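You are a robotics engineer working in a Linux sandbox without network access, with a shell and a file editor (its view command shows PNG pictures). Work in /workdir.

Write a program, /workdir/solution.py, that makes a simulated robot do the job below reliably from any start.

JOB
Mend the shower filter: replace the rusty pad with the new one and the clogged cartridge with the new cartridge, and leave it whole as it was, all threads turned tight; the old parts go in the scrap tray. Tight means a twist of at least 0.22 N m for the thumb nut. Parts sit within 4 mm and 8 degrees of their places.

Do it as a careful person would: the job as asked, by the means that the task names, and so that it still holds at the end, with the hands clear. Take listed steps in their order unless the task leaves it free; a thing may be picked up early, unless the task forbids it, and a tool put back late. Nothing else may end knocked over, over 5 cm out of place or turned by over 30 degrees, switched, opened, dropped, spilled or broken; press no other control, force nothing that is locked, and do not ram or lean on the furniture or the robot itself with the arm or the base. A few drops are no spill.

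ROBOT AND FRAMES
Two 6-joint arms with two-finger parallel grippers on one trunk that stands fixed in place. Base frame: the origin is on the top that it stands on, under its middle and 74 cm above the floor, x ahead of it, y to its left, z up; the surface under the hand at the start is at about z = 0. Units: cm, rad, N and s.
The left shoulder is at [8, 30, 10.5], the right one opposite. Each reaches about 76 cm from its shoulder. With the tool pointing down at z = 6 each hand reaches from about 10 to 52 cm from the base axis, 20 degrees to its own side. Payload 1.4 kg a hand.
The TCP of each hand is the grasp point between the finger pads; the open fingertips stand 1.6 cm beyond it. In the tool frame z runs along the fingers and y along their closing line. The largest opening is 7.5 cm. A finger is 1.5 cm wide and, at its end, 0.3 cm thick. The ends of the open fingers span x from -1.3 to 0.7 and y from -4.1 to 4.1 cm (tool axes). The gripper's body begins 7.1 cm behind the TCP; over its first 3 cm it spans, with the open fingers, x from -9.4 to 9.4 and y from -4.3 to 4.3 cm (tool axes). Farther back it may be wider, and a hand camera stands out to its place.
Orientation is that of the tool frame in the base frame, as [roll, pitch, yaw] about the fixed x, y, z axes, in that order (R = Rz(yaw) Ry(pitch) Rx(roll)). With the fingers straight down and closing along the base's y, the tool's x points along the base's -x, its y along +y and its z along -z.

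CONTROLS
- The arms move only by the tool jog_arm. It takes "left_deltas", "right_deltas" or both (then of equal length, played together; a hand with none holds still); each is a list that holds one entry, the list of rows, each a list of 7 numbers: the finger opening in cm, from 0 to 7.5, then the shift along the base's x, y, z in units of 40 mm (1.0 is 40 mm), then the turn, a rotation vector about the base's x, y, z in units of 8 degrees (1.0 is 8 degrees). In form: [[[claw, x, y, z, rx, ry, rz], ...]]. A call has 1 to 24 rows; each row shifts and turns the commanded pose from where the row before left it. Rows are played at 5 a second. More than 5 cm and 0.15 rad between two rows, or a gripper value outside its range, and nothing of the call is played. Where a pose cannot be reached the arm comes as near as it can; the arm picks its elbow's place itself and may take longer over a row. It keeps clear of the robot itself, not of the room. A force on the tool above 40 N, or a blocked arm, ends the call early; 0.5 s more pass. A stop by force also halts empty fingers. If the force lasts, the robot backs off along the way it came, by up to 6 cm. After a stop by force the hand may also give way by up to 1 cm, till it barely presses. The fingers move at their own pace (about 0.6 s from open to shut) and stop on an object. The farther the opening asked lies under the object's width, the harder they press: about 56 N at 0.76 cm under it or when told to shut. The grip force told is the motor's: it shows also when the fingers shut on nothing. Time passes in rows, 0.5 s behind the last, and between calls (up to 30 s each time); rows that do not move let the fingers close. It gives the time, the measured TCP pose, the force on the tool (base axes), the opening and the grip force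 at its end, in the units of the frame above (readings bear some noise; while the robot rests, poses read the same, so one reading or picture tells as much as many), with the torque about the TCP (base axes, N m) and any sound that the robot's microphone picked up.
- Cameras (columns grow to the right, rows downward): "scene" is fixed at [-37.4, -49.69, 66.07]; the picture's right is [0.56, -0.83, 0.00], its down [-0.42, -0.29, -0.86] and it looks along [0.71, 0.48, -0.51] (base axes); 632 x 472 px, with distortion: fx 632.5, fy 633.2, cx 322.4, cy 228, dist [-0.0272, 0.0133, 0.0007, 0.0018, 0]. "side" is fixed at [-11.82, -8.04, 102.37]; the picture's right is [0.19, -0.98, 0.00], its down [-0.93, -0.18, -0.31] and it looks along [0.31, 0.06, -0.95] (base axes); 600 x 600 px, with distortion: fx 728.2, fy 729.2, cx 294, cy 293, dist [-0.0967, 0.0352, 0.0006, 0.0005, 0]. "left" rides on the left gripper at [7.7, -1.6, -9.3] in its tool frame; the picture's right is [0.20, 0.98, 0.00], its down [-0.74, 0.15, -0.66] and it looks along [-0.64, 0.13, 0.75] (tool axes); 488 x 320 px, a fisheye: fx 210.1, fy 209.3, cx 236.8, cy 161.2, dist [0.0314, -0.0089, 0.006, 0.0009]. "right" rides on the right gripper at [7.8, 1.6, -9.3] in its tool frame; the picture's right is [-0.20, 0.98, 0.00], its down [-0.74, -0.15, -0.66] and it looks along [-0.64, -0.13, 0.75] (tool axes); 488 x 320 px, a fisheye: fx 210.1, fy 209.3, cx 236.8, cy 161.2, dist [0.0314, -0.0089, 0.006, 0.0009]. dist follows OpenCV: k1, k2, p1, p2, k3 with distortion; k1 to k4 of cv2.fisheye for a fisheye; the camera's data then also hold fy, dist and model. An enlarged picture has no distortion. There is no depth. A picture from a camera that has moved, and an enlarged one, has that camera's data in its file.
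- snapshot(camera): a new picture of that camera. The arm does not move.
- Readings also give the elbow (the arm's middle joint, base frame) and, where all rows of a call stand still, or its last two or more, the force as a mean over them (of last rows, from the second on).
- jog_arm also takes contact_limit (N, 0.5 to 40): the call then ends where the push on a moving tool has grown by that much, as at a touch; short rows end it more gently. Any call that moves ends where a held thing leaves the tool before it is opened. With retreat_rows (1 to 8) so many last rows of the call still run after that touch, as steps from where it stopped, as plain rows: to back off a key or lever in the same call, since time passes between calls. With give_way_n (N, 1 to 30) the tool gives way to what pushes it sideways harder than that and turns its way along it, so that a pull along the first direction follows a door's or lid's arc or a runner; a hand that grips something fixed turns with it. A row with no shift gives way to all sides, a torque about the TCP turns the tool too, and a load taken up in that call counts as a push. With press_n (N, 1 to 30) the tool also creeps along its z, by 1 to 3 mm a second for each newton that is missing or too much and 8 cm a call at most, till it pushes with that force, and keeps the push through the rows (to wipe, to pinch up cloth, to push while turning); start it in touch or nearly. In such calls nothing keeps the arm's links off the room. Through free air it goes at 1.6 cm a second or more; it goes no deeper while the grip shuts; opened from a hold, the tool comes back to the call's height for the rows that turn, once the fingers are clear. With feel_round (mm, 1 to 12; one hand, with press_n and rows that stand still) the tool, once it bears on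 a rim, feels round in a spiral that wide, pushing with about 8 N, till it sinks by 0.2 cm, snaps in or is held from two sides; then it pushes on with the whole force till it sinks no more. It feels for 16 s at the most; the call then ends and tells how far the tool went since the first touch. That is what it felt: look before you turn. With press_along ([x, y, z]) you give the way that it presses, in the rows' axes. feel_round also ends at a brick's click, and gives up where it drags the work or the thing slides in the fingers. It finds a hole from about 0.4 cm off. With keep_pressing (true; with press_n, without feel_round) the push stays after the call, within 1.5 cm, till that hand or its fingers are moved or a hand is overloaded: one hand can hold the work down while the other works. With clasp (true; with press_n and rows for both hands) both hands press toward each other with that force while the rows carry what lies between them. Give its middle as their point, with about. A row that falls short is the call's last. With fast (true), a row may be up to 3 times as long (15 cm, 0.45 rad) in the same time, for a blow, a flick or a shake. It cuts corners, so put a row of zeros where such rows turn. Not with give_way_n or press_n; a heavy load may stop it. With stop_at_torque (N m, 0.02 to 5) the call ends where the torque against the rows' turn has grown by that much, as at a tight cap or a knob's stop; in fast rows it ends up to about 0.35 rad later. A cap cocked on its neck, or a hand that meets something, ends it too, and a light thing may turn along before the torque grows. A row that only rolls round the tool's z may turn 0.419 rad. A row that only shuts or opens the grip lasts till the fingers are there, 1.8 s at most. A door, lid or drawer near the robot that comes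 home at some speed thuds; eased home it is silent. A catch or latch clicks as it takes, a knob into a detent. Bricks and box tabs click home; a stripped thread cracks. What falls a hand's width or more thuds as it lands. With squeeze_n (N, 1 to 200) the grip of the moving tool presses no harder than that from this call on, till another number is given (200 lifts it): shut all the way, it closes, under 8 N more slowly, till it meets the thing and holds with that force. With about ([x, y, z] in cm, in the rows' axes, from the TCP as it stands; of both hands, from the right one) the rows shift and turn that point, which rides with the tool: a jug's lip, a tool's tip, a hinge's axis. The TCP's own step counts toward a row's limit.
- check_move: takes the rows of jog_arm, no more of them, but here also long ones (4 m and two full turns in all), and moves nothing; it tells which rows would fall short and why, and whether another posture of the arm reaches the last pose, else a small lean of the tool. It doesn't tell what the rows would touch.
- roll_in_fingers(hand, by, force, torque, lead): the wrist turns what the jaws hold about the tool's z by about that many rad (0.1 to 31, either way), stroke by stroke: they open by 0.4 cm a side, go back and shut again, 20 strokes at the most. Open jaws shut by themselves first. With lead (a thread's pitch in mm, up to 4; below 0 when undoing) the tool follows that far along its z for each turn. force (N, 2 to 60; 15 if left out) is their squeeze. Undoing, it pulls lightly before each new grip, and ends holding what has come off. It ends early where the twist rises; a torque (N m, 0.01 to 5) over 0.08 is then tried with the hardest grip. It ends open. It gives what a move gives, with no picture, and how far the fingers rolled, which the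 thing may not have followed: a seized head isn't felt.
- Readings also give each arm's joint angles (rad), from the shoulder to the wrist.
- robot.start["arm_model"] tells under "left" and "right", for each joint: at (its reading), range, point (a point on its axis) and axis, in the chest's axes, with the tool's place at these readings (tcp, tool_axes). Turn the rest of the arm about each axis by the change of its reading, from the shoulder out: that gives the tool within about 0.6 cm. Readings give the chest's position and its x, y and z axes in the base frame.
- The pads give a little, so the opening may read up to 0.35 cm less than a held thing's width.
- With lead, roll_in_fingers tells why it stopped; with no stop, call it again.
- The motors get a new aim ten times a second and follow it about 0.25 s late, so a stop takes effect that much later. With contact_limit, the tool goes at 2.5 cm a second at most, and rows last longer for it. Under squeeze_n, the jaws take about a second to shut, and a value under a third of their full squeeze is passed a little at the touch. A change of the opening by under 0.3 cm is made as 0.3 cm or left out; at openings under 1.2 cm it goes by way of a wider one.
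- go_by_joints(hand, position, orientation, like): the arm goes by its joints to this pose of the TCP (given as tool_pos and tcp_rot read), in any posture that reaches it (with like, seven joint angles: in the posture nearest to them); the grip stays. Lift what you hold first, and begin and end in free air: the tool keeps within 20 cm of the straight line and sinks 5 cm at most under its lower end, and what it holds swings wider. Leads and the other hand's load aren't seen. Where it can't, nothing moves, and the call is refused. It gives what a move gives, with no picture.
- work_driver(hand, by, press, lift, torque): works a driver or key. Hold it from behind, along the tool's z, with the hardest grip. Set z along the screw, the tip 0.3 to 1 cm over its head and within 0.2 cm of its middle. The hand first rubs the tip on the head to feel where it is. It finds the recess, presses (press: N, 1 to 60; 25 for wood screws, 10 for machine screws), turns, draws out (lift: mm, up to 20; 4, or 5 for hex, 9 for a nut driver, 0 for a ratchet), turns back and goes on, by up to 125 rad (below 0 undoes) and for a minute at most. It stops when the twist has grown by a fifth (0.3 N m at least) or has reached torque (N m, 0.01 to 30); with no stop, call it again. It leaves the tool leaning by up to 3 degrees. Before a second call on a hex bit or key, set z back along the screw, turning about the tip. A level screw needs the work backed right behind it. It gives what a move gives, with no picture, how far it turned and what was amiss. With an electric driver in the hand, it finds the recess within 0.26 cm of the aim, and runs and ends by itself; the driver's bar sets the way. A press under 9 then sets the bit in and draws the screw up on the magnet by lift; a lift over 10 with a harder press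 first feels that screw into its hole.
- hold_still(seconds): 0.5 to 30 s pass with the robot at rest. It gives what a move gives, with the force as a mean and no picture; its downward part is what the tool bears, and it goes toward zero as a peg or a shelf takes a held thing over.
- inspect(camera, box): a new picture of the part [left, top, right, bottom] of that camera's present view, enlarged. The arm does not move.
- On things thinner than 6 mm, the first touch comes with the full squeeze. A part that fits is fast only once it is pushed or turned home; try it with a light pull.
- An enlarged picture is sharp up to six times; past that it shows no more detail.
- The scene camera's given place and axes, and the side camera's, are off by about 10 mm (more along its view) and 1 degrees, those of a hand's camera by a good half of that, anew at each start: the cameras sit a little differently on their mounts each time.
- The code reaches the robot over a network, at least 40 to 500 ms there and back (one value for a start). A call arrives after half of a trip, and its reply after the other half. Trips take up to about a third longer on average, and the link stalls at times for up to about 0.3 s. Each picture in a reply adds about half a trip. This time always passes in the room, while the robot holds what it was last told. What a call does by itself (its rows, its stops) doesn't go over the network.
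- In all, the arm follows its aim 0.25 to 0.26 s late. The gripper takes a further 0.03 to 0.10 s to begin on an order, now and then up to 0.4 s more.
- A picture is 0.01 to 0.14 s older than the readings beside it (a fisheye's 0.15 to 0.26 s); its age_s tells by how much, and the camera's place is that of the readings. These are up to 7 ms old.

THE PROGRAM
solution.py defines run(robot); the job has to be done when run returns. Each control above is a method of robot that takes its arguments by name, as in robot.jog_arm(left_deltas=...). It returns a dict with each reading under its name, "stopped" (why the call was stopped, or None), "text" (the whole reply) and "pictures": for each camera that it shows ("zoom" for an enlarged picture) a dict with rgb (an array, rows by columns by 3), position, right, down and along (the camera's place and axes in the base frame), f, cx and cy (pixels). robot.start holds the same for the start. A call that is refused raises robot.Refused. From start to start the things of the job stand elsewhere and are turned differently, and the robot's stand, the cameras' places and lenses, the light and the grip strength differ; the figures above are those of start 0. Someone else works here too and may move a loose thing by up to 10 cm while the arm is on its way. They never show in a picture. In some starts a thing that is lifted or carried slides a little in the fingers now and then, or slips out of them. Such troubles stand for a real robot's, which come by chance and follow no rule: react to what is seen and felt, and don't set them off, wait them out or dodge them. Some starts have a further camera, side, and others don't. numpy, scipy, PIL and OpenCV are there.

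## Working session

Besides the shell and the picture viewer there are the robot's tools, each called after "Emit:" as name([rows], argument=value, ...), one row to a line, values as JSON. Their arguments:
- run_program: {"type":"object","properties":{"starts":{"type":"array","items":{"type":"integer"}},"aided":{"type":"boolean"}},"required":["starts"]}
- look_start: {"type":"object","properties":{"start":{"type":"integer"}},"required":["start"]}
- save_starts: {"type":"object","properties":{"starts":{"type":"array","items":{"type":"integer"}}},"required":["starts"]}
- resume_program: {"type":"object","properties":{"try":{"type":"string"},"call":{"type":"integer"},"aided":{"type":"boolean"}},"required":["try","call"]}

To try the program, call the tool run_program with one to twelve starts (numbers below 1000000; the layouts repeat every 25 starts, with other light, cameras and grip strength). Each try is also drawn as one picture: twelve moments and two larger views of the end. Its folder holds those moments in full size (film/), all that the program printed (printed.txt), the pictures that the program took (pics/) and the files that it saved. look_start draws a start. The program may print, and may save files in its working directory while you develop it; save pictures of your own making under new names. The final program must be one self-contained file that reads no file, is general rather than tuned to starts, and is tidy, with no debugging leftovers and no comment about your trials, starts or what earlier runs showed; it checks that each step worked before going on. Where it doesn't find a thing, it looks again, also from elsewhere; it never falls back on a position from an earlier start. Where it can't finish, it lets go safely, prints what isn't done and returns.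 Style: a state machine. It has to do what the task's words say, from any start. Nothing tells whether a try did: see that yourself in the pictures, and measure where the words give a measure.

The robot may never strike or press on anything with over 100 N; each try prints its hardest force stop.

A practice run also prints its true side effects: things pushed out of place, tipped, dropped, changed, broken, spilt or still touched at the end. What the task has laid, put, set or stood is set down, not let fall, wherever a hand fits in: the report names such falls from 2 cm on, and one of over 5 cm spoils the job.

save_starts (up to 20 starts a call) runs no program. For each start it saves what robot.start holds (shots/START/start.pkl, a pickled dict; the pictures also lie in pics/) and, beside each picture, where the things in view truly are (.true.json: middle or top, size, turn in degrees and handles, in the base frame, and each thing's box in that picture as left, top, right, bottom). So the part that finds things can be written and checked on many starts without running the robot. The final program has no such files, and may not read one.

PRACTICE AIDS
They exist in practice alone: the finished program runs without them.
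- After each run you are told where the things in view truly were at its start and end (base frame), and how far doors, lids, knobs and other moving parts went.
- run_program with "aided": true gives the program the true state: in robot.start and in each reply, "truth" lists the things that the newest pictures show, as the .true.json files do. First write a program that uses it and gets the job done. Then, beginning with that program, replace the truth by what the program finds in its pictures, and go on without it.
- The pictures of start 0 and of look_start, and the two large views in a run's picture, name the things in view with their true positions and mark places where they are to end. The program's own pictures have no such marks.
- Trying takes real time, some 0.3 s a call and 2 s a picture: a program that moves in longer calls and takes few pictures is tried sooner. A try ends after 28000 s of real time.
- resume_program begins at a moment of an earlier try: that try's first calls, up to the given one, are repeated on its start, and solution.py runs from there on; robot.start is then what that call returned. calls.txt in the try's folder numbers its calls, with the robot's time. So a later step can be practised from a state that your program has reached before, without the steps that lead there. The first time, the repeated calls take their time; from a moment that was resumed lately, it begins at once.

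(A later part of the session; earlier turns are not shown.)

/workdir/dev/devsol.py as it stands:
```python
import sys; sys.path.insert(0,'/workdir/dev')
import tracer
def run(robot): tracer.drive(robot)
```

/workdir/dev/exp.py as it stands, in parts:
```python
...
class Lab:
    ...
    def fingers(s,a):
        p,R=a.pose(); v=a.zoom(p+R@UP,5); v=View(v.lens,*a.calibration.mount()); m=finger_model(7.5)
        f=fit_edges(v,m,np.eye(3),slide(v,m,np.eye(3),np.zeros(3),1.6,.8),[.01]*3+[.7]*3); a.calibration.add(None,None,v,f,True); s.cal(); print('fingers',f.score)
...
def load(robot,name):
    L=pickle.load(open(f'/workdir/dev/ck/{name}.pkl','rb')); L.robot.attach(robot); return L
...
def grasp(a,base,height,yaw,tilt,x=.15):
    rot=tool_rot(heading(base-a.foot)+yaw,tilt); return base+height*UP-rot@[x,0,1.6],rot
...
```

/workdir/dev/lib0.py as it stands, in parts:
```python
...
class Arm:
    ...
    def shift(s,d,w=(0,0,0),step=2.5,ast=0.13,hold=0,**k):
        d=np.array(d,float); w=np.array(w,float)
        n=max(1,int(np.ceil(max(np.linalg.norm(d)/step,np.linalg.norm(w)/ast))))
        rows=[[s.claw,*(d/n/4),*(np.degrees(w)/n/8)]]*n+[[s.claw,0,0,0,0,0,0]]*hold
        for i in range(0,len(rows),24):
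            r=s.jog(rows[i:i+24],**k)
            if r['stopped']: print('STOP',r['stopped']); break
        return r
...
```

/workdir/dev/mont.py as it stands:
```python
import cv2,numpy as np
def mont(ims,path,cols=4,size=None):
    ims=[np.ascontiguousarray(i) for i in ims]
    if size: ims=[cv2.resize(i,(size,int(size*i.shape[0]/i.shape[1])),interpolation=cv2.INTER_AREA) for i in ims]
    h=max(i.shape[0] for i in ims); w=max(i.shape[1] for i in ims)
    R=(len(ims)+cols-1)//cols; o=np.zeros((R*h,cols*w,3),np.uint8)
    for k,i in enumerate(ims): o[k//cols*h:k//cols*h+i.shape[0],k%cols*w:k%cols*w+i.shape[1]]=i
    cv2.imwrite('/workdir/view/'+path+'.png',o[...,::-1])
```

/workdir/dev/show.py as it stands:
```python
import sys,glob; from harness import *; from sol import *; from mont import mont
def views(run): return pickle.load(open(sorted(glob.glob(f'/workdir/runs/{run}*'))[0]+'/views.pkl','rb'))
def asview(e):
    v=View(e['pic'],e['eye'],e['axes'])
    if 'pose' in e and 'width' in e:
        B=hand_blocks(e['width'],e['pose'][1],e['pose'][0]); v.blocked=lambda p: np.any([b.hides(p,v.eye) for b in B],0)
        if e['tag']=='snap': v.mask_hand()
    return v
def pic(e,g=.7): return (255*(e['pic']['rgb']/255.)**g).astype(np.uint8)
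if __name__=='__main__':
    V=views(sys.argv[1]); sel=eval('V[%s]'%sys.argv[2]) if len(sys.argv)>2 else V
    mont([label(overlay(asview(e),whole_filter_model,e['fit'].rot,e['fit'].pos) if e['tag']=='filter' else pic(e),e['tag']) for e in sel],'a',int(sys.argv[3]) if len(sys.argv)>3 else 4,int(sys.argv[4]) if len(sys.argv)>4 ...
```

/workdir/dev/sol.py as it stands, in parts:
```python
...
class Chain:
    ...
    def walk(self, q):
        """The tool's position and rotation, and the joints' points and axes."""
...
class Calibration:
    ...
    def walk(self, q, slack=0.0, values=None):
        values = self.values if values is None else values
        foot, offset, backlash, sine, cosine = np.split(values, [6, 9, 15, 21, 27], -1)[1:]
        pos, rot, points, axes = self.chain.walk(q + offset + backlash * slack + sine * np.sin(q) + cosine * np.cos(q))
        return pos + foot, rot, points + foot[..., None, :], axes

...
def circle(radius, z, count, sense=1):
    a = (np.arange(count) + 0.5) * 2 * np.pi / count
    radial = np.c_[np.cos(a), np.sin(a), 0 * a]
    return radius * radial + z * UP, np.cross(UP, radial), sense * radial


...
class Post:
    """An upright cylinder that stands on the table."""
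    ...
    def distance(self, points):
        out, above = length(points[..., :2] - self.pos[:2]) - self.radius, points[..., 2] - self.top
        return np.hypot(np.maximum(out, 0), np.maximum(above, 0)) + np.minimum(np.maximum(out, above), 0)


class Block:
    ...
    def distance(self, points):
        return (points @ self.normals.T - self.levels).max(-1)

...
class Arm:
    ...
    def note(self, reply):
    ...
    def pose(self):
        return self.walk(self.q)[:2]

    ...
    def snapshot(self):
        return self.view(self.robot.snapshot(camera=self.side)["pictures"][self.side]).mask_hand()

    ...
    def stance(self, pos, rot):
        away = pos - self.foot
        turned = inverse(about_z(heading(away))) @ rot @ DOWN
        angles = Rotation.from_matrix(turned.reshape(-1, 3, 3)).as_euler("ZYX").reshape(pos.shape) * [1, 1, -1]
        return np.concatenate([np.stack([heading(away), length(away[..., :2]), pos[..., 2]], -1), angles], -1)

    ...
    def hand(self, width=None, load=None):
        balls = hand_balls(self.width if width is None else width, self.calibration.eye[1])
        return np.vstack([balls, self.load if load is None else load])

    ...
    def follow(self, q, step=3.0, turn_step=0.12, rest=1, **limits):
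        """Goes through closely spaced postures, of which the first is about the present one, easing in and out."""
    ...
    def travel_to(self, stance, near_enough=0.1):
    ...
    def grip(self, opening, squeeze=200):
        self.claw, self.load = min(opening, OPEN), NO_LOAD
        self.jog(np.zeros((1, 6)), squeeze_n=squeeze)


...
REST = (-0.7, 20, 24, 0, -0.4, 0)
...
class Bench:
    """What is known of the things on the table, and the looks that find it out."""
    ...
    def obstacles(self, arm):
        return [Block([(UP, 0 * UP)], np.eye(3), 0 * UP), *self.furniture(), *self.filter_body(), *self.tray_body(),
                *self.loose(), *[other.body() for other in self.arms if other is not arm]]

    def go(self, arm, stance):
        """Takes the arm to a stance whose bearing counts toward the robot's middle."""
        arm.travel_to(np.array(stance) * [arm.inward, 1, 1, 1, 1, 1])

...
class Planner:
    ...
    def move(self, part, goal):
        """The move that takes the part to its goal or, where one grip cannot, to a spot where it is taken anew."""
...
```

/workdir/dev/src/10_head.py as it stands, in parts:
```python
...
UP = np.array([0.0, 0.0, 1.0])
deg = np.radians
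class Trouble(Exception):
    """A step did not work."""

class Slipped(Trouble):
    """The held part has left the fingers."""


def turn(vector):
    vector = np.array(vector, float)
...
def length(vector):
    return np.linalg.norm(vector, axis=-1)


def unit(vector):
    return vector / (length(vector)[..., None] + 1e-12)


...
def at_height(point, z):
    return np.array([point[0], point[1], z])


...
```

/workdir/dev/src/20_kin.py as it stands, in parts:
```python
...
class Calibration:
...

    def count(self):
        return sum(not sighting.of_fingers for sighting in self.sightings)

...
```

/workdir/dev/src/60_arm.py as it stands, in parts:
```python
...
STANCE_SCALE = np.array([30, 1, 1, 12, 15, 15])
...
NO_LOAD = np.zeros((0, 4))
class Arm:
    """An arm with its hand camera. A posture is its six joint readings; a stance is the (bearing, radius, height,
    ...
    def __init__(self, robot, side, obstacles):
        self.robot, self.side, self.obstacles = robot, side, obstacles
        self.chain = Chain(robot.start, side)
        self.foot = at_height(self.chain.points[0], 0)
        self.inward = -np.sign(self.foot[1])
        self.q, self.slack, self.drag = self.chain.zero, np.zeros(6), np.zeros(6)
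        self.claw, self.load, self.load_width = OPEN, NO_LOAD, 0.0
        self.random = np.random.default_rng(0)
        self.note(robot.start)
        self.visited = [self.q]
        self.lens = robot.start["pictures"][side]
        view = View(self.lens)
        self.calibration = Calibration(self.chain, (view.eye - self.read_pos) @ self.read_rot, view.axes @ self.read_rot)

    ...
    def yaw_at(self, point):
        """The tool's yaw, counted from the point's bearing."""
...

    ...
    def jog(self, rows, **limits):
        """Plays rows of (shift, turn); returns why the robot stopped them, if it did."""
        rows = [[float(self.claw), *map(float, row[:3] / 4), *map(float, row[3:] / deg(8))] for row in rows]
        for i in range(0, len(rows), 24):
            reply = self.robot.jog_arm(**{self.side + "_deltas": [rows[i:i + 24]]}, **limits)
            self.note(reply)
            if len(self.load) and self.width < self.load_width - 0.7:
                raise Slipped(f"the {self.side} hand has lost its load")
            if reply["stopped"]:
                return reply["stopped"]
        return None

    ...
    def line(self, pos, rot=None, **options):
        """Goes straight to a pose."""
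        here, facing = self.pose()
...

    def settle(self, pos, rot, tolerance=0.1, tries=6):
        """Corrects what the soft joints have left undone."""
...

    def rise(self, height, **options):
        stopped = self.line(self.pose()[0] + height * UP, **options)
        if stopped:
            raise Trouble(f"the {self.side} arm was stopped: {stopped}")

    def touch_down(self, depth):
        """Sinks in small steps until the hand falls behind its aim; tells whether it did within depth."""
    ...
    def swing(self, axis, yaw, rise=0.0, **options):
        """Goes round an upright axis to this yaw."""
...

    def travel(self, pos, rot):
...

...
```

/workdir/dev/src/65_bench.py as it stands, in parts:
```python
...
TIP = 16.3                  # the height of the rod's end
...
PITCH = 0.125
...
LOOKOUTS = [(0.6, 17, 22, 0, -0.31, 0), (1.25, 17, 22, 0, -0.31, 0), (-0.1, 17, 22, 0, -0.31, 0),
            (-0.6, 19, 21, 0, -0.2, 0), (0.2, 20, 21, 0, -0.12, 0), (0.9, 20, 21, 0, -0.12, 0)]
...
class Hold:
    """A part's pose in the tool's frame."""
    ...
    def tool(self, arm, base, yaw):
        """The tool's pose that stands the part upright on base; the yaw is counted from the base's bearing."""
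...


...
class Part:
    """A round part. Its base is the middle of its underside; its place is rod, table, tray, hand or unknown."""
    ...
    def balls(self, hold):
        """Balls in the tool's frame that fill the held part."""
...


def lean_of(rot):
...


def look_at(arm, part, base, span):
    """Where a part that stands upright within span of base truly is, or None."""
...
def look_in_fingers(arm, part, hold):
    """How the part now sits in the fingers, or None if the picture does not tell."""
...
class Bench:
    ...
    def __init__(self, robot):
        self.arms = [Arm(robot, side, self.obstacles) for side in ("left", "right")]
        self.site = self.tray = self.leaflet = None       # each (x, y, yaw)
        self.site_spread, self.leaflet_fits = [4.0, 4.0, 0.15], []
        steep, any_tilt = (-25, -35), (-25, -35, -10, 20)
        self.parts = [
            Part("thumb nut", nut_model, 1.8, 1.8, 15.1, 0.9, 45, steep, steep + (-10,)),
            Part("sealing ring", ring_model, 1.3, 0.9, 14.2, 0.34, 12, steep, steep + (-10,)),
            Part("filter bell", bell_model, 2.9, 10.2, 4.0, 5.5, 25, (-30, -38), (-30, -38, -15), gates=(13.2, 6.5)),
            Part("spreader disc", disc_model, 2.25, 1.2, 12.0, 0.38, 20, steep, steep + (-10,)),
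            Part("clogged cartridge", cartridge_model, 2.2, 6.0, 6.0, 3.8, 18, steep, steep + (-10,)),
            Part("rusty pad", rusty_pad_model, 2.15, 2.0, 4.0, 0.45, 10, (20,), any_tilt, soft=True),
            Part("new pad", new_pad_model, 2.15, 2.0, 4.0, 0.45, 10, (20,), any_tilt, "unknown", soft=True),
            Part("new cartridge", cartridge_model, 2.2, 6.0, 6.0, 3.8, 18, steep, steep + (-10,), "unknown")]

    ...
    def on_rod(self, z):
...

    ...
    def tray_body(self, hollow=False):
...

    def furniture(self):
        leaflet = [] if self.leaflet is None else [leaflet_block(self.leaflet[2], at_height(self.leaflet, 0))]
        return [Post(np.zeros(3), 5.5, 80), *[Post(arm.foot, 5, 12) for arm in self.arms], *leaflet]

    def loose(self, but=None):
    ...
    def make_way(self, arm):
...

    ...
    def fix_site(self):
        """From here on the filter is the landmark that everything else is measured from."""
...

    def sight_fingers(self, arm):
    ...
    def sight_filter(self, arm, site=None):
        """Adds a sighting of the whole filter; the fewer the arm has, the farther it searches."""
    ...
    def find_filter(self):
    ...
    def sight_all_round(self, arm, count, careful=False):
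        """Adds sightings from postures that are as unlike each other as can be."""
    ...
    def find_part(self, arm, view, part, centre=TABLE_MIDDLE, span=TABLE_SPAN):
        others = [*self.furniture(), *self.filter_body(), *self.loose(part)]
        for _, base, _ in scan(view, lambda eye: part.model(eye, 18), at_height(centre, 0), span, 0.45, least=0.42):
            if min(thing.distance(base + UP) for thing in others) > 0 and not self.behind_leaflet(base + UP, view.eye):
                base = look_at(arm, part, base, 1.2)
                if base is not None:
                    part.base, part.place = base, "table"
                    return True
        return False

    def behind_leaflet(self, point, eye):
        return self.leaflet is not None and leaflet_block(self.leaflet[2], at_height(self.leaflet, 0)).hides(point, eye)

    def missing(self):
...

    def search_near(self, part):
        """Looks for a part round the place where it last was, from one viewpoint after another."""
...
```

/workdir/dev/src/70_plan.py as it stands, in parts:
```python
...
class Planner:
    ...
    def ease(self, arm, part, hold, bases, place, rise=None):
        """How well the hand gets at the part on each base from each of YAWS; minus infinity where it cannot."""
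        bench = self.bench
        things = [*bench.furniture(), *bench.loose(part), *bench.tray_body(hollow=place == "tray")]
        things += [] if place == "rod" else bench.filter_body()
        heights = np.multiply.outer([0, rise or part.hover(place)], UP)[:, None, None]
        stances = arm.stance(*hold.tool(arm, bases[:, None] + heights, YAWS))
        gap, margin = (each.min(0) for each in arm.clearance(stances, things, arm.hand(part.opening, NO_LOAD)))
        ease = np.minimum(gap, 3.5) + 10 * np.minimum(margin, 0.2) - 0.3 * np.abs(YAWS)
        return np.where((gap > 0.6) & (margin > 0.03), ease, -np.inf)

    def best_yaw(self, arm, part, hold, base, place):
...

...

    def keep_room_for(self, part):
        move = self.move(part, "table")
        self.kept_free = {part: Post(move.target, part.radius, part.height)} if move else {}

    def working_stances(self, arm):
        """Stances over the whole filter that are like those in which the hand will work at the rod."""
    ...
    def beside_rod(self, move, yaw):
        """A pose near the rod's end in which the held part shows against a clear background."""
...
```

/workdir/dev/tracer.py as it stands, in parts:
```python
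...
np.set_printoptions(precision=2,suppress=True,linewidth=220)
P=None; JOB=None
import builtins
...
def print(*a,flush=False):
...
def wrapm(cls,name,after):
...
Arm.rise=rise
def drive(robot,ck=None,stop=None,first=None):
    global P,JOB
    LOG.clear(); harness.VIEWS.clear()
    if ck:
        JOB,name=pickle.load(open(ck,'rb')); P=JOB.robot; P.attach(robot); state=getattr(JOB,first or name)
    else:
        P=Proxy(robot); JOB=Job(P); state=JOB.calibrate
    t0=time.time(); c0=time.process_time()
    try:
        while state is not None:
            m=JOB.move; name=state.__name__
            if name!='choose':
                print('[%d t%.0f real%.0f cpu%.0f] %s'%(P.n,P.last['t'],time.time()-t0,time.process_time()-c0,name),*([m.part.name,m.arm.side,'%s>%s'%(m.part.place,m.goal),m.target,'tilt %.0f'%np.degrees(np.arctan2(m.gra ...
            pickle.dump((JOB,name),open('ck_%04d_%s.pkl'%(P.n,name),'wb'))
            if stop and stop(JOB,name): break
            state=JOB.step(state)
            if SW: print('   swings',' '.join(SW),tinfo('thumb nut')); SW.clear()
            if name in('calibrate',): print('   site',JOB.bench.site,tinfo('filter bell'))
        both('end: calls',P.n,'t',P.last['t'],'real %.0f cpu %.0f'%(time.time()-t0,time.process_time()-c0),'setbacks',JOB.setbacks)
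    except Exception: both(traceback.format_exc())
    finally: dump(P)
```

View /workdir/view/a.png

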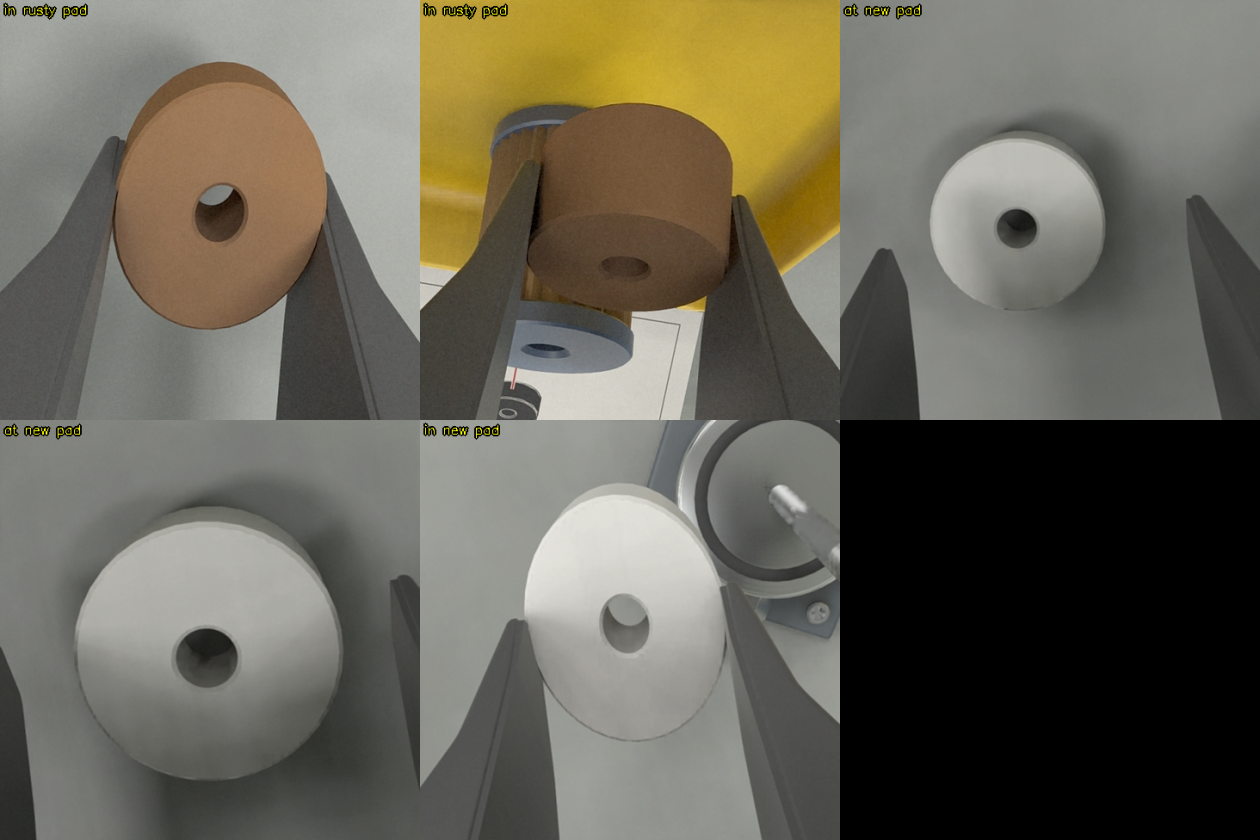

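```bash
cd /workdir/dev; cat > r3.py <<'E'
from show import *
L=pickle.load(open('/workdir/runs/025_start0/calls.pkl','rb'))
J,name=pickle.load(open('/workdir/runs/025_start0/ck_0351_take.pkl','rb'))
arm=J.move.arm; b=J.bench
for n,name,k,r in L:
    if n<352 or n>366 : continue
    if 'right_tool_pos' not in r: print(n,name); continue
    arm.note(r); p,R=arm.pose()
    rows=[v for kk,v in k.items() if 'deltas' in kk]
    print(n,np.sum(rows[0][0],0)[1:4]*4,p,np.degrees(arm.stance(p,R)[3:]),r['right_force'],r['right_torque'],arm.q)
    if n==364:
        print([(type(o).__name__,round(float(arm.gap(arm.q,[o])),1)) for o in b.obstacles(arm)])
        H=arm.hand(); print(np.c_[H[:,:3]@R.T+p,H[:,3]]); print(arm.walk(arm.q)[2])
print(b.site,J.move.part.base)
E
python3 r3.py
```

```text
352 [ 0.15 29.3  17.49] [ 21.35 -42.88  24.35] [  0.47 -23.27   0.04] [-0.6, 0.1, -0.8] [-0.01, -0.02, 0.01] [-0.71 -0.35  1.6   1.4   1.58 -0.05]
353 [0. 0. 0.] [ 21.31 -42.9   24.38] [  0.38 -23.37  -0.13] [1.2, -0.1, -0.9] [-0.02, 0.03, 0.02] [-0.72 -0.35  1.6   1.4   1.57 -0.05]
354 [ -3.92  25.49 -14.41] [ 17.26 -20.09  11.09] [72.89  2.82 -0.12] [-0.2, -0.2, 0.4] [-0.02, 0.05, 0.01] [ 1.04 -0.39  2.19  1.3   1.63 -0.99]
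355 [-3.83  5.82 -4.57] [ 14.52 -14.65   6.34] [118.26  19.56   0.03] [0.1, 0.6, 0.7] [-0.01, 0.01, -0.02] [ 1.68 -0.42  2.49  1.04  1.94 -1.47]
356 [ 0.18 -0.07  0.  ] [ 14.7  -14.71   6.21] [119.63  20.3    0.16] [0.3, -0.2, 0.0] [-0.01, 0.05, 0.0] [ 1.68 -0.43  2.5   1.03  1.95 -1.48]
357 inspect
358 [0.2  0.83 0.25] [ 14.95 -14.29   6.25] [120.66  20.13  -0.59] [0.2, -0.9, -0.4] [0.0, -0.04, -0.01] [ 1.66 -0.41  2.49  1.02  1.95 -1.52]
359 [ 0.02 -0.14 -3.74] [ 14.86 -13.88   3.95] [119.    19.75   0.35] [-0.9, 0.6, 16.4] [-0.84, 1.63, -0.2] [ 1.65 -0.37  2.56  0.9   1.94 -1.51]
360 inspect
361 [ 0.   -0.14 -1.18] [ 14.86 -13.89   3.91] [119.05  19.63   0.34] [-2.1, 0.6, 18.8] [-0.95, 1.76, -0.31] [ 1.65 -0.37  2.56  0.9   1.94 -1.51]
362 [ 0.01 -0.18 -1.46] [ 14.86 -13.88   3.85] [119.06  19.63   0.19] [-0.6, 0.6, 18.9] [-0.97, 1.84, -0.24] [ 1.65 -0.36  2.56  0.89  1.94 -1.51]
363 [ 0.   -0.19 -1.41] [ 14.86 -13.88   3.84] [119.17  19.62   0.18] [-1.1, 1.3, 19.2] [-1.0, 1.8, -0.29] [ 1.65 -0.37  2.56  0.89  1.94 -1.51]
364 [ 0.   -0.19 -1.4 ] [ 14.86 -13.88   3.84] [119.16  19.62   0.18] [-1.2, 1.9, 19.7] [-0.97, 1.76, -0.26] [ 1.65 -0.37  2.56  0.89  1.94 -1.51]
[('Block', 2.1), ('Post', 1.4), ('Post', 5.4), ('Post', 5.4), ('Block', 5.4), ('Block', 2.0), ('Post', 5.4), ('Block', 5.4), ('Post', 5.4), ('Post', 5.4), ('Post', 5.4), ('Post', 5.4), ('Post', 5.4), ('Post', 5.4), ('Post', -0.0), ('Post', 5.4), ('Balls', 5.4)]
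[[ 15.5  -10.71   2.71   0.33]
 [ 15.55 -17.03   2.69   0.33]
 [ 14.75 -10.71   2.44   0.33]
 [ 14.8  -17.03   2.42   0.33]
 [ 14.91 -10.59   3.78   0.55]
 [ 14.96 -17.17   3.76   0.55]
 [ 13.29 -10.6    3.41   0.55]
 [ 13.34 -17.18   3.39   0.55]
 [ 14.23 -10.4    5.23   0.7 ]
 [ 14.29 -17.38   5.21   0.7 ]
 [ 11.36 -10.32   4.64   0.75]
 [ 11.42 -17.5    4.61   0.75]
 [ 13.08  -9.91   7.27   1.2 ]
 [ 13.14 -17.89   7.24   1.2 ]
 [  8.68  -9.94   5.59   1.2 ]
 [  8.75 -17.92   5.57   1.2 ]
 [  5.43  -9.97   5.5    1.2 ]
 [  5.49 -17.95   5.47   1.2 ]
 [ 11.12 -11.23  10.7    1.9 ]
 [ 11.14 -13.93  10.69   1.9 ]
 [ 11.16 -16.63  10.69   1.9 ]
 [  8.06 -11.25   9.61   1.9 ]
 [  8.08 -13.95   9.6    1.9 ]
 [  8.1  -16.65   9.59   1.9 ]
 [  4.99 -11.27   8.52   1.9 ]
 [  5.02 -13.97   8.51   1.9 ]
 [  5.04 -16.67   8.5    1.9 ]
 [  6.63 -13.97  13.65   3.2 ]
 [  5.16 -14.    17.8    3.8 ]
 [ 11.64 -14.73  15.86   1.2 ]
 [ 15.15 -15.49  16.46   1.5 ]
 [ 19.45 -15.46  16.3    2.4 ]]
[[  6.4  -29.78   6.  ]
 [  6.24 -27.78  10.09]
 [  6.99 -37.19  34.75]
 [  5.12 -13.82  25.42]
 [  4.81 -10.06  17.94]
 [  6.32 -13.97  14.71]]
365 [0. 0. 0.] [ 14.93 -14.86   3.68] [123.23  19.74  -3.34] [-0.5, -3.1, 18.3] [-0.36, 1.59, 0.49] [ 1.65 -0.36  2.57  0.93  1.94 -1.53]
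366 [-0.01  0.17  3.37] [ 14.91 -14.27   5.34] [119.82  19.74   0.09] [-0.6, -0.3, -0.3] [0.02, -0.01, 0.04] [ 1.65 -0.41  2.52  0.97  1.94 -1.51]
[22.38 -4.43 -0.  ] [ 14.79 -14.74   0.11]
```

```bash
cd /workdir && cat > solution.py <<'E'
import sys; sys.path.insert(0,'/workdir/dev')
from sol import *
np.set_printoptions(precision=2,suppress=True,linewidth=220)
def run(robot):
    b=Bench(robot); arm=b.arms[1]; b.go(arm,REST); b.go(arm,(0.9,19,20,0,-0.2,0))
    arm.grip(6.0)
    for q in ([ 1.5,-0.39,1.9,1.3,1.63,-0.99],[ 1.66,-0.41,2.49,1.02,1.95,-1.52],[ 1.65,-0.37,2.58,0.89,1.94,-1.51]):
        arm.follow(np.linspace(arm.q,q,20)); print(arm.q,arm.force,arm.torque)
    for c,box in (('scene',[150,150,600,472]),('side',[250,150,600,500])): robot.inspect(camera=c,box=box)
    b.arms[0].travel_to(np.array([-1.3,17,22,0,-0.5,0])); robot.snapshot(camera='left')
E
```

```text
(no output)
```

Emit:
run_program(starts=[0])

```text
start 0: the program ran to its end; ended at 20 s after 10 calls; force stops 0; side effects: none; picture: runs/028_start0/film.png
truly, at the start (base frame, cm): new pad middle [16.3, -15.0, 1.0], turned -114.0 degrees; new cartridge middle [31.5, -27.7, 3.0], turned -142.0 degrees; spreader disc middle [23.5, -5.0, 12.6], turned -90.0 degrees; filter bell middle [23.5, -5.0, 9.1], turned -90.0 degrees; sealing ring middle [23.5, -5.0, 14.6], turned -90.0 degrees; thumb nut middle [23.5, -5.0, 16.0], turned -90.0 degrees; rusty pad middle [23.5, -5.0, 5.0], turned -90.0 degrees; clogged cartridge middle [23.5, -5.0, 9.0], turned -90.0 degrees; scrap tray top [26.6, 14.3, 0.4], turned -93.0 degrees; scrap tray middle [26.6, 14.3, 1.5], turned -93.0 degrees; leaflet middle [49.4, 1.1, 13.3], turned -93.0 degrees
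truly, at the end (base frame, cm): new pad middle [16.3, -15.0, 1.0], turned -114.0 degrees; new cartridge middle [31.5, -27.7, 3.0], turned -142.0 degrees; spreader disc middle [23.5, -5.0, 12.6], turned -90.0 degrees; filter bell middle [23.5, -5.0, 9.1], turned -90.0 degrees; sealing ring middle [23.5, -5.0, 14.6], turned -90.0 degrees; thumb nut middle [23.5, -5.0, 16.0], turned -90.0 degrees; rusty pad middle [23.5, -5.0, 5.0], turned -90.0 degrees; clogged cartridge middle [23.5, -5.0, 9.0], turned -90.0 degrees; scrap tray top [26.6, 14.3, 0.4], turned -93.0 degrees; scrap tray middle [26.6, 14.3, 1.5], turned -93.0 degrees; leaflet middle [49.4, 1.1, 13.3], turned -93.0 degrees
[ 1.51 -0.41  1.9   1.3   1.64 -0.98] [0.6 0.8 0.2] [-0.02  0.02  0.01]
[ 1.66 -0.4   2.48  1.02  1.95 -1.51] [-0.2  0.7  0.3] [-0.03  0.03 -0.01]
[ 1.66 -0.39  2.56  0.92  1.95 -1.51] [-1.4  0.1  0.9] [ 0.    0.01 -0.02]
```

```bash
cd /workdir/dev; ls ../runs/028*/pics; python3 -c "
from mont import *; import glob
mont([(255*(cv2.imread(f)[...,::-1]/255.)**.6).astype('uint8') for f in sorted(glob.glob('/workdir/runs/028*/pics/*.png'))[-3:]],'a',2,640)"
```

```text
000_left.json
000_left.png
000_right.json
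000_right.png
000_scene.json
000_scene.png
000_side.json
000_side.png
009_zoom.json
009_zoom.png
010_zoom.json
010_zoom.png
013_left.json
013_left.png
```

View /workdir/view/a.png

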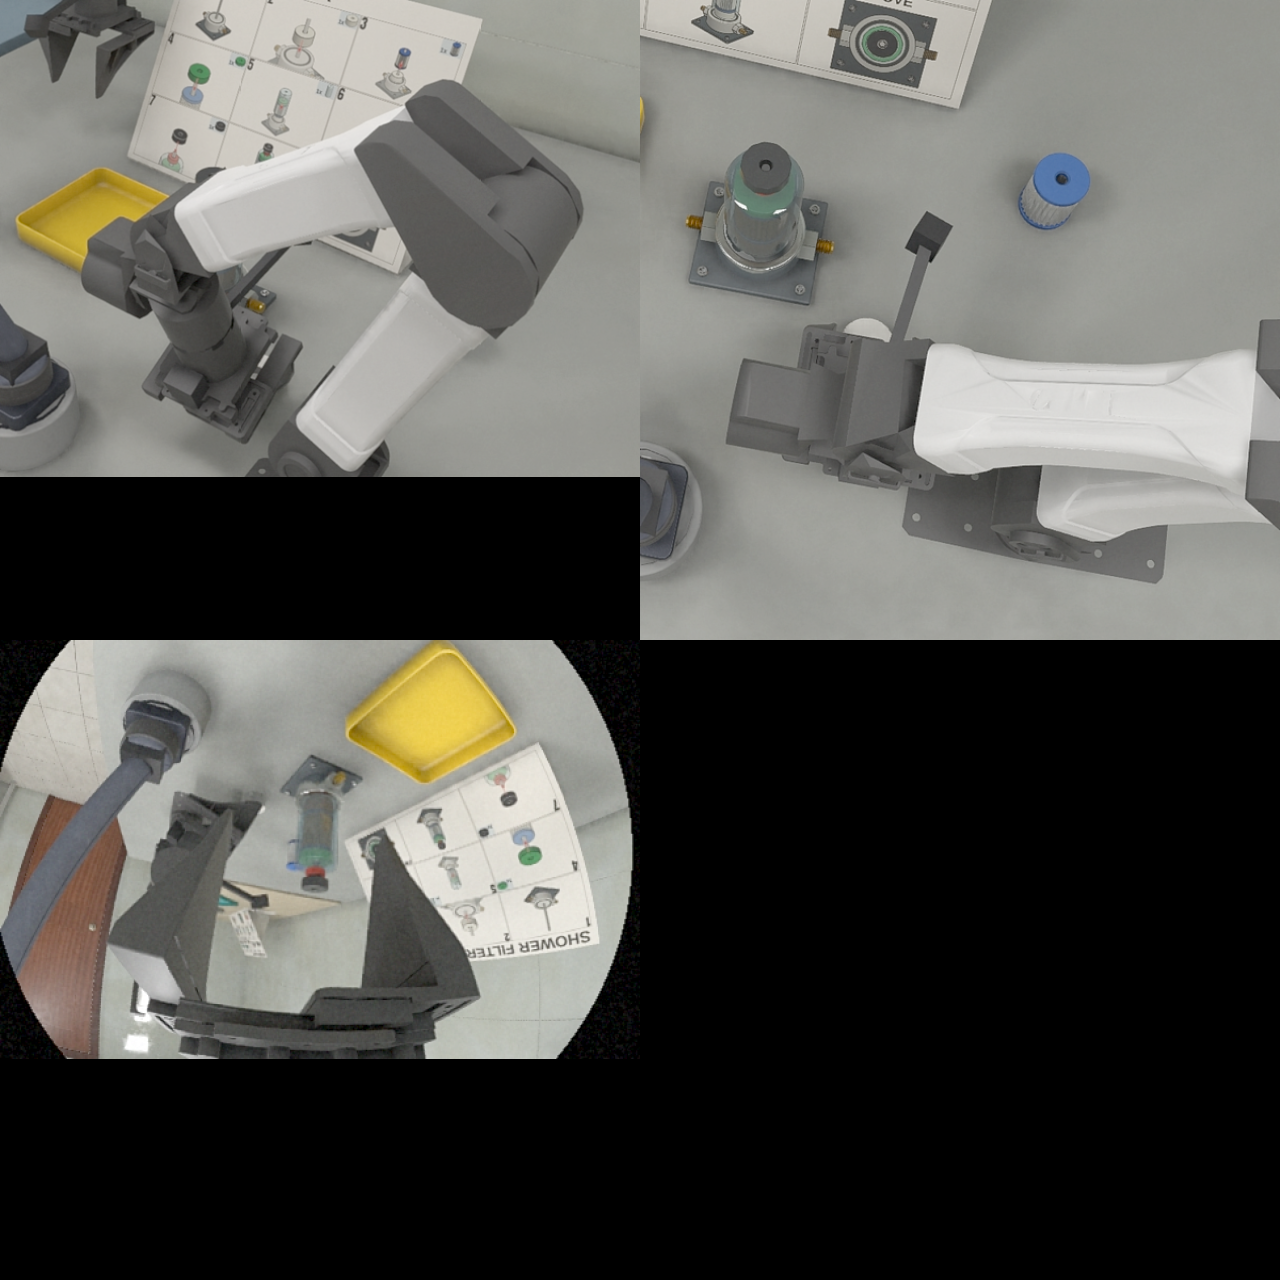

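```bash
cd /workdir/dev && python3 - <<'E'
p='src/65_bench.py'; s=open(p).read()
s=s.replace('''        return [Post(np.zeros(3), 5.5, 80), *[Post(arm.foot, 5, 12) for arm in self.arms], *leaflet]
''','''        feet = [at_height(arm.walk(arm.q)[2][0], 0) for arm in self.arms]
        return [Post(np.mean(feet, 0) * [0, 1, 0] + np.mean([foot - arm.foot for foot, arm in zip(feet, self.arms)], 0), 5.5, 80),
                *[Post(foot, 5, 12) for foot in feet], *[box((-4.5, -10.5, 0), (4.5, 10.5, 6), 0, foot) for foot in feet], *leaflet]
''')
s=s.replace('''        feet = [at_height(arm.walk(arm.q)[2][0], 0) for arm in self.arms]
        return [Post(np.mean(feet, 0) * [0, 1, 0] + np.mean([foot - arm.foot for foot, arm in zip(feet, self.arms)], 0), 5.5, 80),
                *[Post(foot, 5, 12) for foot in feet], *[box((-4.5, -10.5, 0), (4.5, 10.5, 6), 0, foot) for foot in feet], *leaflet]
''','''        shifts = [at_height(arm.calibration.foot_shift(), 0) for arm in self.arms]
        feet = [arm.foot + shift for arm, shift in zip(self.arms, shifts)]
        plates = [box((-4.5, -10.5, 0), (4.5, 10.5, 6), 0.0, foot) for foot in feet]
        return [Post(np.mean(shifts, 0), 5.5, 80), *[Post(foot, 5, 12) for foot in feet], *plates, *leaflet]
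''')
s=s.replace('''Part("sealing ring", ring_model, 1.3, 0.9, 14.2, 0.34, 12,''','''Part("sealing ring", ring_model, 1.3, 0.9, 14.2, 0.34, 18,''')
s=s.replace('''                if base is not None:
                    part.base, part.place = base, "table"
                    return True
''','''                if base is not None:
                    part.base, part.place = base, "tray" if self.in_tray(base) else "table"
                    return True
''')
s=s.replace('''    def behind_leaflet(self''','''    def in_tray(self, point):
        return any(thing.distance(at_height(point, 1)) < 0 for thing in self.tray_body())

    def behind_leaflet(self''')
open(p,'w').write(s)

p='src/20_kin.py'; s=open(p).read()
s=s.replace('''    def count(self):''','''    def foot_shift(self):
        return self.values[6:9]

    def count(self):''')
open(p,'w').write(s)

p='src/60_arm.py'; s=open(p).read()
s=s.replace('''    def rise(self, height, **options):
        stopped = self.line(self.pose()[0] + height * UP, **options)
        if stopped:
            raise Trouble(f"the {self.side} arm was stopped: {stopped}")
''','''    def shift(self, way, **options):
        stopped = self.line(self.pose()[0] + way, **options)
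        if stopped:
            raise Trouble(f"the {self.side} arm was stopped: {stopped}")

    def rise(self, height, **options):
        self.shift(height * UP, **options)

    def lower(self, pos, rot):
        """Goes down to a pose a stretch at a time, and no farther once something holds the hand back."""
        for stretches in range(int((self.pose()[0][2] - pos[2]) / 2.5) + 1, 0, -1):
            aim = at_height(pos, pos[2] + (self.pose()[0][2] - pos[2]) * (stretches - 1) / stretches)
            if self.line(aim, rot, step=1.3) or self.pose()[0][2] > aim[2] + 0.7:
                self.shunned.append(self.stance(pos, rot))
                raise Trouble(f"something holds the {self.side} hand back")
''')
s=s.replace("        self.visited = [self.q]\n","        self.visited, self.shunned = [self.q], []\n")
s=s.replace('''            if len(self.load) and self.width < self.load_width - 0.7:
                raise Slipped(f"the {self.side} hand has lost its load")
''','''            if len(self.load) and self.width < self.load_width - 0.7:
                self.load = NO_LOAD
                raise Trouble(f"the {self.side} hand has lost its load")
''')
open(p,'w').write(s)

p='src/10_head.py'; s=open(p).read()
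s=s.replace('''class Slipped(Trouble):
    """The held part has left the fingers."""


''','')
open(p,'w').write(s)

p='src/70_plan.py'; s=open(p).read()
s=s.replace('''        return np.where((gap > 0.6) & (margin > 0.03), ease, -np.inf)
''','''        for stance in arm.shunned:
            ease -= 4 * (length((stances[0] - stance) * STANCE_SCALE) < 6)
        return np.where((gap > 0.6) & (margin > 0.03), ease, -np.inf)
''')
s=s.replace('''    def keep_room_for(self''','''    def redirect(self, move, goal):
        """Gives a move whose part is in the hand the best spot that the hand gets to as it holds it now."""
        spots, worth = self.spots(move.part, goal)
        worth = worth + self.ease(move.arm, move.part, move.hold, spots, goal).max(1)
        if np.isinf(worth.max(initial=-np.inf)):
            raise Trouble(f"there is no room for the {move.part.name} on the {goal}")
        move.goal, move.target = goal, spots[worth.argmax()]

    def keep_room_for(self''')
open(p,'w').write(s)
E
cat > src/80_job.py <<'E'
# ---------------------------------------------------------------- the job

TIGHT = 0.45                # N m beyond the joints' friction, with a good margin over what is asked
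NUT_TRAVEL = 0.78           # from its seat to the end of the thread
MOST_SETBACKS = 20
AIMS = np.vstack([np.zeros(3), np.zeros(3), circle(0.2, 0, 5)[0], circle(0.38, 0, 8)[0]])


class Job:
    """The state machine. Each state is a method that does one step, checks it and returns the next state."""

    def __init__(self, robot):
        self.robot, self.bench = robot, Bench(robot)
        self.planner = Planner(self.bench)
        self.nut, ring, self.bell, disc, old_cartridge, old_pad, new_pad, new_cartridge = self.bench.parts
        self.scrap = [old_cartridge, old_pad]
        self.wanted = [new_pad, new_cartridge, disc, self.bell, ring, self.nut]
        self.stage, self.move, self.tight, self.setbacks = self.calibrate, None, False, 0

    def step(self, state):
        try:
            return state()
        except (Trouble, self.robot.Refused) as trouble:
            print(f"{state.__name__}: {trouble}")
            self.setbacks += 1
            return self.recover if self.setbacks <= MOST_SETBACKS else self.give_up

    # ---- getting to know the bench

    def calibrate(self):
        bench = self.bench
        for arm in bench.arms:
            for stance in (REST, *LOOKOUTS[:3]):
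                bench.go(arm, stance)
                if bench.sight_fingers(arm):
                    break
            else:
                raise Trouble(f"the {arm.side} camera does not make out its fingers")
        bench.find_filter()
        for arm in bench.arms:
            bench.make_way(arm)
            bench.sight_all_round(arm, 3, careful=True)
        bench.fix_site()
        self.stage = self.survey
        return self.survey

    def survey(self):
        self.bench.survey()
        self.stage = self.refine
        return self.refine

    def refine(self):
        """Calibrates the arms in the postures in which they will work at the rod."""
        bench = self.bench
        for arm in bench.arms:
            bench.make_way(arm)
            bench.sight_all_round(arm, 4)
            for stance in self.planner.working_stances(arm):
                arm.travel_to(stance)
                bench.sight_filter(arm)
        self.planner.keep_room_for(self.bell)
        self.stage = self.choose
        return self.choose

    # ---- what comes next

    def next_step(self):
        """The part that is to be moved next and its goal, as they follow from where the parts are."""
        stack = sorted((part for part in self.bench.parts if part.place == "rod"), key=lambda part: part.seat + part.height)
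        for part in self.scrap:
            if part.place not in ("rod", "tray"):
                return part, "tray"
        if stack != self.wanted[:len(stack)]:
            return stack[-1], "tray" if stack[-1] in self.scrap else "table"
        if len(stack) < len(self.wanted):
            return self.wanted[len(stack)], "rod"
        return (None, None) if self.tight else (self.nut, "table")

    def choose(self):
        self.move = None
        if self.bench.missing():
            return self.find
        part, goal = self.next_step()
        if part is None:
            return self.check
        self.move = self.planner.move(part, goal)
        if self.move is None:
            raise Trouble(f"neither hand gets the {part.name} to the {goal}")
        return self.take

    def find(self):
        for part in self.bench.parts:
            if part.place == "unknown" and part.base is not None:
                self.bench.search_near(part)
        self.bench.survey()
        return self.choose

    # ---- taking a part

    def take(self):
        part, arm, hold = self.move.part, self.move.arm, self.move.hold
        yaw, hover = self.planner.best_yaw(arm, part, hold, part.base, part.place), part.hover(part.place)
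        self.bench.make_way(arm)
        arm.grip(part.opening)
        arm.travel(*hold.tool(arm, part.base + hover * UP, yaw))
        if part is self.nut and part.place == "rod":
            return self.unscrew
        if part.place == "rod":
            arm.settle(*hold.tool(arm, part.base + hover * UP, yaw), 0.25, 2)
            arm.lower(*hold.tool(arm, part.base + 0.25 * UP, yaw))
        for rise, span in ((hover, 2.5), (0.25, 0.7)) if part.place != "rod" else ():
            arm.lower(*hold.tool(arm, part.base + rise * UP, yaw))
            seen = look_at(arm, part, part.base, span)
            if seen is None or length(seen - part.base) > span + 0.2:
                self.withdraw()
                part.base, part.place = (part.base, "unknown") if seen is None else (seen, part.place)
                return self.choose
            part.base = seen
            arm.line(*hold.tool(arm, seen + rise * UP, yaw), rest=0)
        self.close(part.base, yaw)
        return self.lift

    def close(self, base, yaw):
        """Shuts the fingers on the part that stands on base."""
        part, arm, hold = self.move.part, self.move.arm, self.move.hold
        arm.settle(*hold.tool(arm, base, yaw), 0.14, 3)
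        arm.grip(0, part.squeeze)
        if not -(1.3 if part.soft else 0.45) < arm.width - 2 * part.radius < 0.3:
            raise Trouble(f"the fingers shut to {arm.width:.1f} cm, which is not on the {part.name}")

    def bear(self, hold):
        self.move.hold, arm = hold, self.move.arm
        arm.load, arm.load_width = self.move.part.balls(hold), arm.width

    def lift(self):
        part, arm, hold = self.move.part, self.move.arm, self.move.hold
        pos, rot = arm.pose()
        if part is not self.nut or part.place != "rod":
            hold = Hold(hold.rot, rot.T @ (part.base - pos) * [1, 0, 1])
        self.bear(hold)
        clear = part.base[2] + part.hover(part.place) if part.place != "table" else part.base[2] + 3
        part.place = "hand"
        for _ in range(8):
            if self.held_base()[2] > clear - 0.3:
                return self.thread if self.move.goal == "rod" else self.set_down
            arm.rise(min(4.0, clear + 0.2 - self.held_base()[2]), step=1.5)
        raise Trouble(f"the {part.name} does not come free")

    def held_base(self):
        pos, rot = self.move.arm.pose()
        return pos + rot @ self.move.hold.pos

    def measure(self):
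        """Sees how the part sits in the fingers; tells whether the picture showed it."""
        hold = look_in_fingers(self.move.arm, self.move.part, self.move.hold)
        if hold is not None:
            self.bear(hold)
        return hold is not None

    def withdraw(self):
        """Takes the hand, full or empty, straight up till it is clear of the place where it worked."""
        part, base = self.move.part, self.held_base()
        at_rod = length(base - self.bench.on_rod(base[2])) < 2
        clear = part.seat + part.hover("rod") if at_rod else part.hover("tray" if self.bench.in_tray(base) else "table")
        if base[2] < clear:
            self.move.arm.rise(clear + 0.4 - base[2], step=2.0)

    # ---- setting it down

    def set_down(self):
        move, part, arm = self.move, self.move.part, self.move.arm
        yaw = self.planner.best_yaw(arm, part, move.hold, move.target, move.goal)
        arm.travel(*move.hold.tool(arm, move.target + part.hover(move.goal) * UP, yaw))
        arm.snapshot()
        self.measure()
        pos, rot = move.hold.tool(arm, move.target + 1.5 * UP, yaw)
        arm.lower(pos, rot)
        arm.settle(pos, rot, 0.2, 2)
        if not arm.touch_down(3.0):
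            raise Trouble(f"the {part.name} finds nothing to stand on")
        self.release(move.goal)
        seen = look_at(arm, part, part.base, 1.0)
        part.base, part.place = (part.base, "unknown") if seen is None else (seen, part.place)
        return self.choose

    def release(self, place):
        part, arm = self.move.part, self.move.arm
        part.base, part.place = self.held_base(), place
        arm.grip(part.opening)
        self.withdraw()

    def lay_aside(self):
        """Sends the held part to the table, where it will be taken anew."""
        self.withdraw()
        self.measure()
        self.planner.redirect(self.move, "table")
        return self.set_down

    # ---- putting it on the rod

    def thread(self):
        move, part, arm = self.move, self.move.part, self.move.arm
        yaw = self.planner.best_yaw(arm, part, move.hold, self.bench.on_rod(part.seat), "rod")
        arm.travel(*self.planner.beside_rod(move, yaw))
        if not self.measure():
            raise Trouble(f"the {part.name} does not show in the fingers")
        self.check_hold()
        arm.line(*move.hold.tool(arm, self.bench.on_rod(TIP + 1.2), yaw))
        for gate in part.gates:
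            self.pass_gate(gate, yaw)
        return self.screw if part is self.nut else self.seat

    def check_hold(self):
        move = self.move
        slid = move.grasp.rot.T @ (move.hold.pos + move.part.grip * (move.hold.rot - move.grasp.rot)[:, 2] - move.grasp.pos)
        if lean_of(move.grasp.rot.T @ move.hold.rot) > deg(12) or abs(slid[0]) > 1.0 or slid[2] > move.part.grip + 0.8:
            raise Trouble(f"the {move.part.name} has slid too far in the fingers")

    def pass_gate(self, gate, yaw):
        """Gets the part's base past a height at which it may catch, aiming ever farther round the rod's axis."""
        move, arm = self.move, self.move.arm
        rim = gate
        for aim in AIMS:
            for rise in (0.9, 0.65, 0.4):
                arm.line(*move.hold.tool(arm, self.bench.on_rod(gate + rise) + aim, yaw), step=1.5, rest=2)
            for _ in range(3):
                miss = at_height(self.bench.on_rod(0) + aim - self.held_base(), 0)
                if length(miss) > 0.07:
                    arm.shift(miss, rest=2)
            arm.rise(gate - 0.85 - self.held_base()[2], step=0.4, rest=2)
            if move.part is not self.bell:
                self.measure()
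            rim = max(rim, self.held_base()[2])
            if self.held_base()[2] < rim - 0.3 and (move.part is not self.nut or self.held_by_rod()):
                return
            arm.rise(1.6)
            if move.part is not self.bell:
                self.measure()
                self.check_hold()
        raise Trouble(f"the {move.part.name} does not go on the rod")

    def held_by_rod(self):
        """Tries the part from side to side; on the rod it does not follow."""
        arm, places = self.move.arm, []
        side = unit(at_height(arm.pose()[1][:, 1], 0))
        for way in (0.5, -1.0, 0.5):
            arm.shift(way * side, rest=2)
            places.append(self.held_base() @ side)
        return np.ptp(places) < 0.6

    def seat(self):
        part, arm = self.move.part, self.move.arm
        while self.held_base()[2] > part.seat + 1.8:
            before = self.held_base()[2]
            arm.rise(-min(2.5, before - part.seat - 1.3), step=1.2)
            if before - self.held_base()[2] < 0.2:
                raise Trouble(f"the {part.name} sticks on the rod")
        if not arm.touch_down(3.5) or self.held_base()[2] > part.seat + 1.2:
            raise Trouble(f"the {part.name} does not reach its seat")
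        self.release("rod")
        part.base = self.bench.on_rod(part.seat)
        look_at(arm, part, part.base, 0.5)
        return self.choose

    # ---- the nut

    def grip_nut(self, height, yaw):
        arm, axis = self.move.arm, self.bench.on_rod(height)
        arm.grip(2 * self.nut.radius + 1.2)
        arm.swing(axis, yaw, rest=0)
        self.close(axis, yaw)

    def unscrew(self):
        arm, nut, axis = self.move.arm, self.nut, self.bench.on_rod(0)
        stroke = self.planner.stroke(arm, nut, self.move.hold)
        arm.settle(*self.move.hold.tool(arm, nut.base + nut.hover("rod") * UP, stroke.entry), 0.25, 2)
        arm.lower(*self.move.hold.tool(arm, nut.base, stroke.entry))
        self.tight = False
        for _ in range(int(deg(9 * 360) / stroke.span)):
            self.grip_nut(nut.base[2], stroke.low)
            before, pull = arm.pose()[0][2], 0.6 * (nut.base[2] > nut.seat + NUT_TRAVEL / 2)
            arm.swing(axis, stroke.high, rise=pull, rest=2)
            if pull and arm.pose()[0][2] - before > 0.35:
                arm.swing(axis, stroke.entry, rise=0.8)
                return self.lift
            if pull:
                arm.rise(-0.55, rest=0)
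            nut.base[2] = min(nut.base[2] + PITCH * stroke.span / deg(360), nut.seat + NUT_TRAVEL)
        raise Trouble("the thumb nut does not come off")

    def screw(self):
        """Runs the nut down until the twist rises, then tightens it in small steps."""
        arm, nut, axis = self.move.arm, self.nut, self.bench.on_rod(0)
        stroke = self.planner.stroke(arm, nut, self.move.hold)
        arm.swing(axis, stroke.low, rest=2)
        nut.base, nut.place = self.bench.on_rod(nut.seat + NUT_TRAVEL), "rod"
        self.move.hold, idle, snug = self.move.grasp, [arm.torque[2]], False
        for _ in range(int(deg(10 * 360) / stroke.span)):
            self.grip_nut(nut.base[2], stroke.high)
            if not snug:
                if len(idle) < 4:
                    arm.rise(-0.15, rest=0)
                snug = bool(arm.swing(axis, stroke.low, rest=2, stop_at_torque=0.2))
                idle += [] if snug else [arm.torque[2]]
                snug = snug or arm.torque[2] > np.median(idle) + 0.2
                nut.base[2] = max(nut.base[2] - PITCH * stroke.span / deg(360), nut.seat)
                continue
            twists = []
            while arm.yaw_at(axis) > stroke.low and len(twists) < 50 and not self.tight:
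                arm.swing(axis, arm.yaw_at(axis) - deg(3), rest=2)
                twists.append(arm.torque[2] - np.median(idle))
                self.tight = min([0, *twists][-2:]) > TIGHT and arm.width > 2 * nut.radius - 0.5
            if self.tight:
                arm.swing(axis, arm.yaw_at(axis) + deg(3), rest=0)
                arm.grip(nut.opening)
                arm.swing(axis, stroke.entry)
                self.withdraw()
                look_at(arm, nut, self.bench.on_rod(nut.seat), 0.5)
                return self.choose
            snug = twists[-1] > 0.15
        raise Trouble("the thumb nut does not get tight")

    # ---- the end

    def check(self):
        for arm in self.bench.arms:
            self.bench.go(arm, REST)
        print("The filter is mended.")
        return None

    def recover(self):
        """Frees the hand, and goes on from what is then known."""
        if self.move is not None:
            part, arm = self.move.part, self.move.arm
            if len(arm.load):
                return self.lay_aside
            if part.place == "hand":
                part.base, part.place = self.held_base(), "unknown"
            arm.grip(part.opening)
            self.withdraw()
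        return self.stage

    def give_up(self):
        print("Not done.")
        return None


def run(robot):
    job = Job(robot)
    state = job.calibrate
    while state is not None:
        state = job.step(state)
E
python3 - <<'E'
p='/workdir/dev/tracer.py'; s=open(p).read()
s=s.replace("def drive(robot","wrapm(Job,'held_by_rod',lambda j,r: print('   held_by_rod',r,'base',j.held_base()-j.bench.on_rod(0)))\n_shift=Arm.shift\ndef shift(arm,way,**k):\n    p=arm.pose()[0]; r=_shift(arm,way,**k)\n    if way[2]==0: print('   shift',way,'did',arm.pose()[0]-p,'F',arm.force)\n    return r\nArm.shift=shift\ndef drive(robot")
s=s.replace("    t0=time.time(); c0=time.process_time()\n","    t0=time.time(); c0=time.process_time(); print('clock',time.strftime('%H:%M:%S'))\n")
s=s.replace("            if stop and stop(JOB,name): break\n","            if stop and stop(JOB,name): break\n            if JOB.setbacks>MAXSET: break\n")
s=s.replace("P=None; JOB=None","P=None; JOB=None; MAXSET=4")
open(p,'w').write(s)
E
python3 build.py; cp devsol.py ../solution.py; python3 -c "import tracer"
```

```text
(no output)
```

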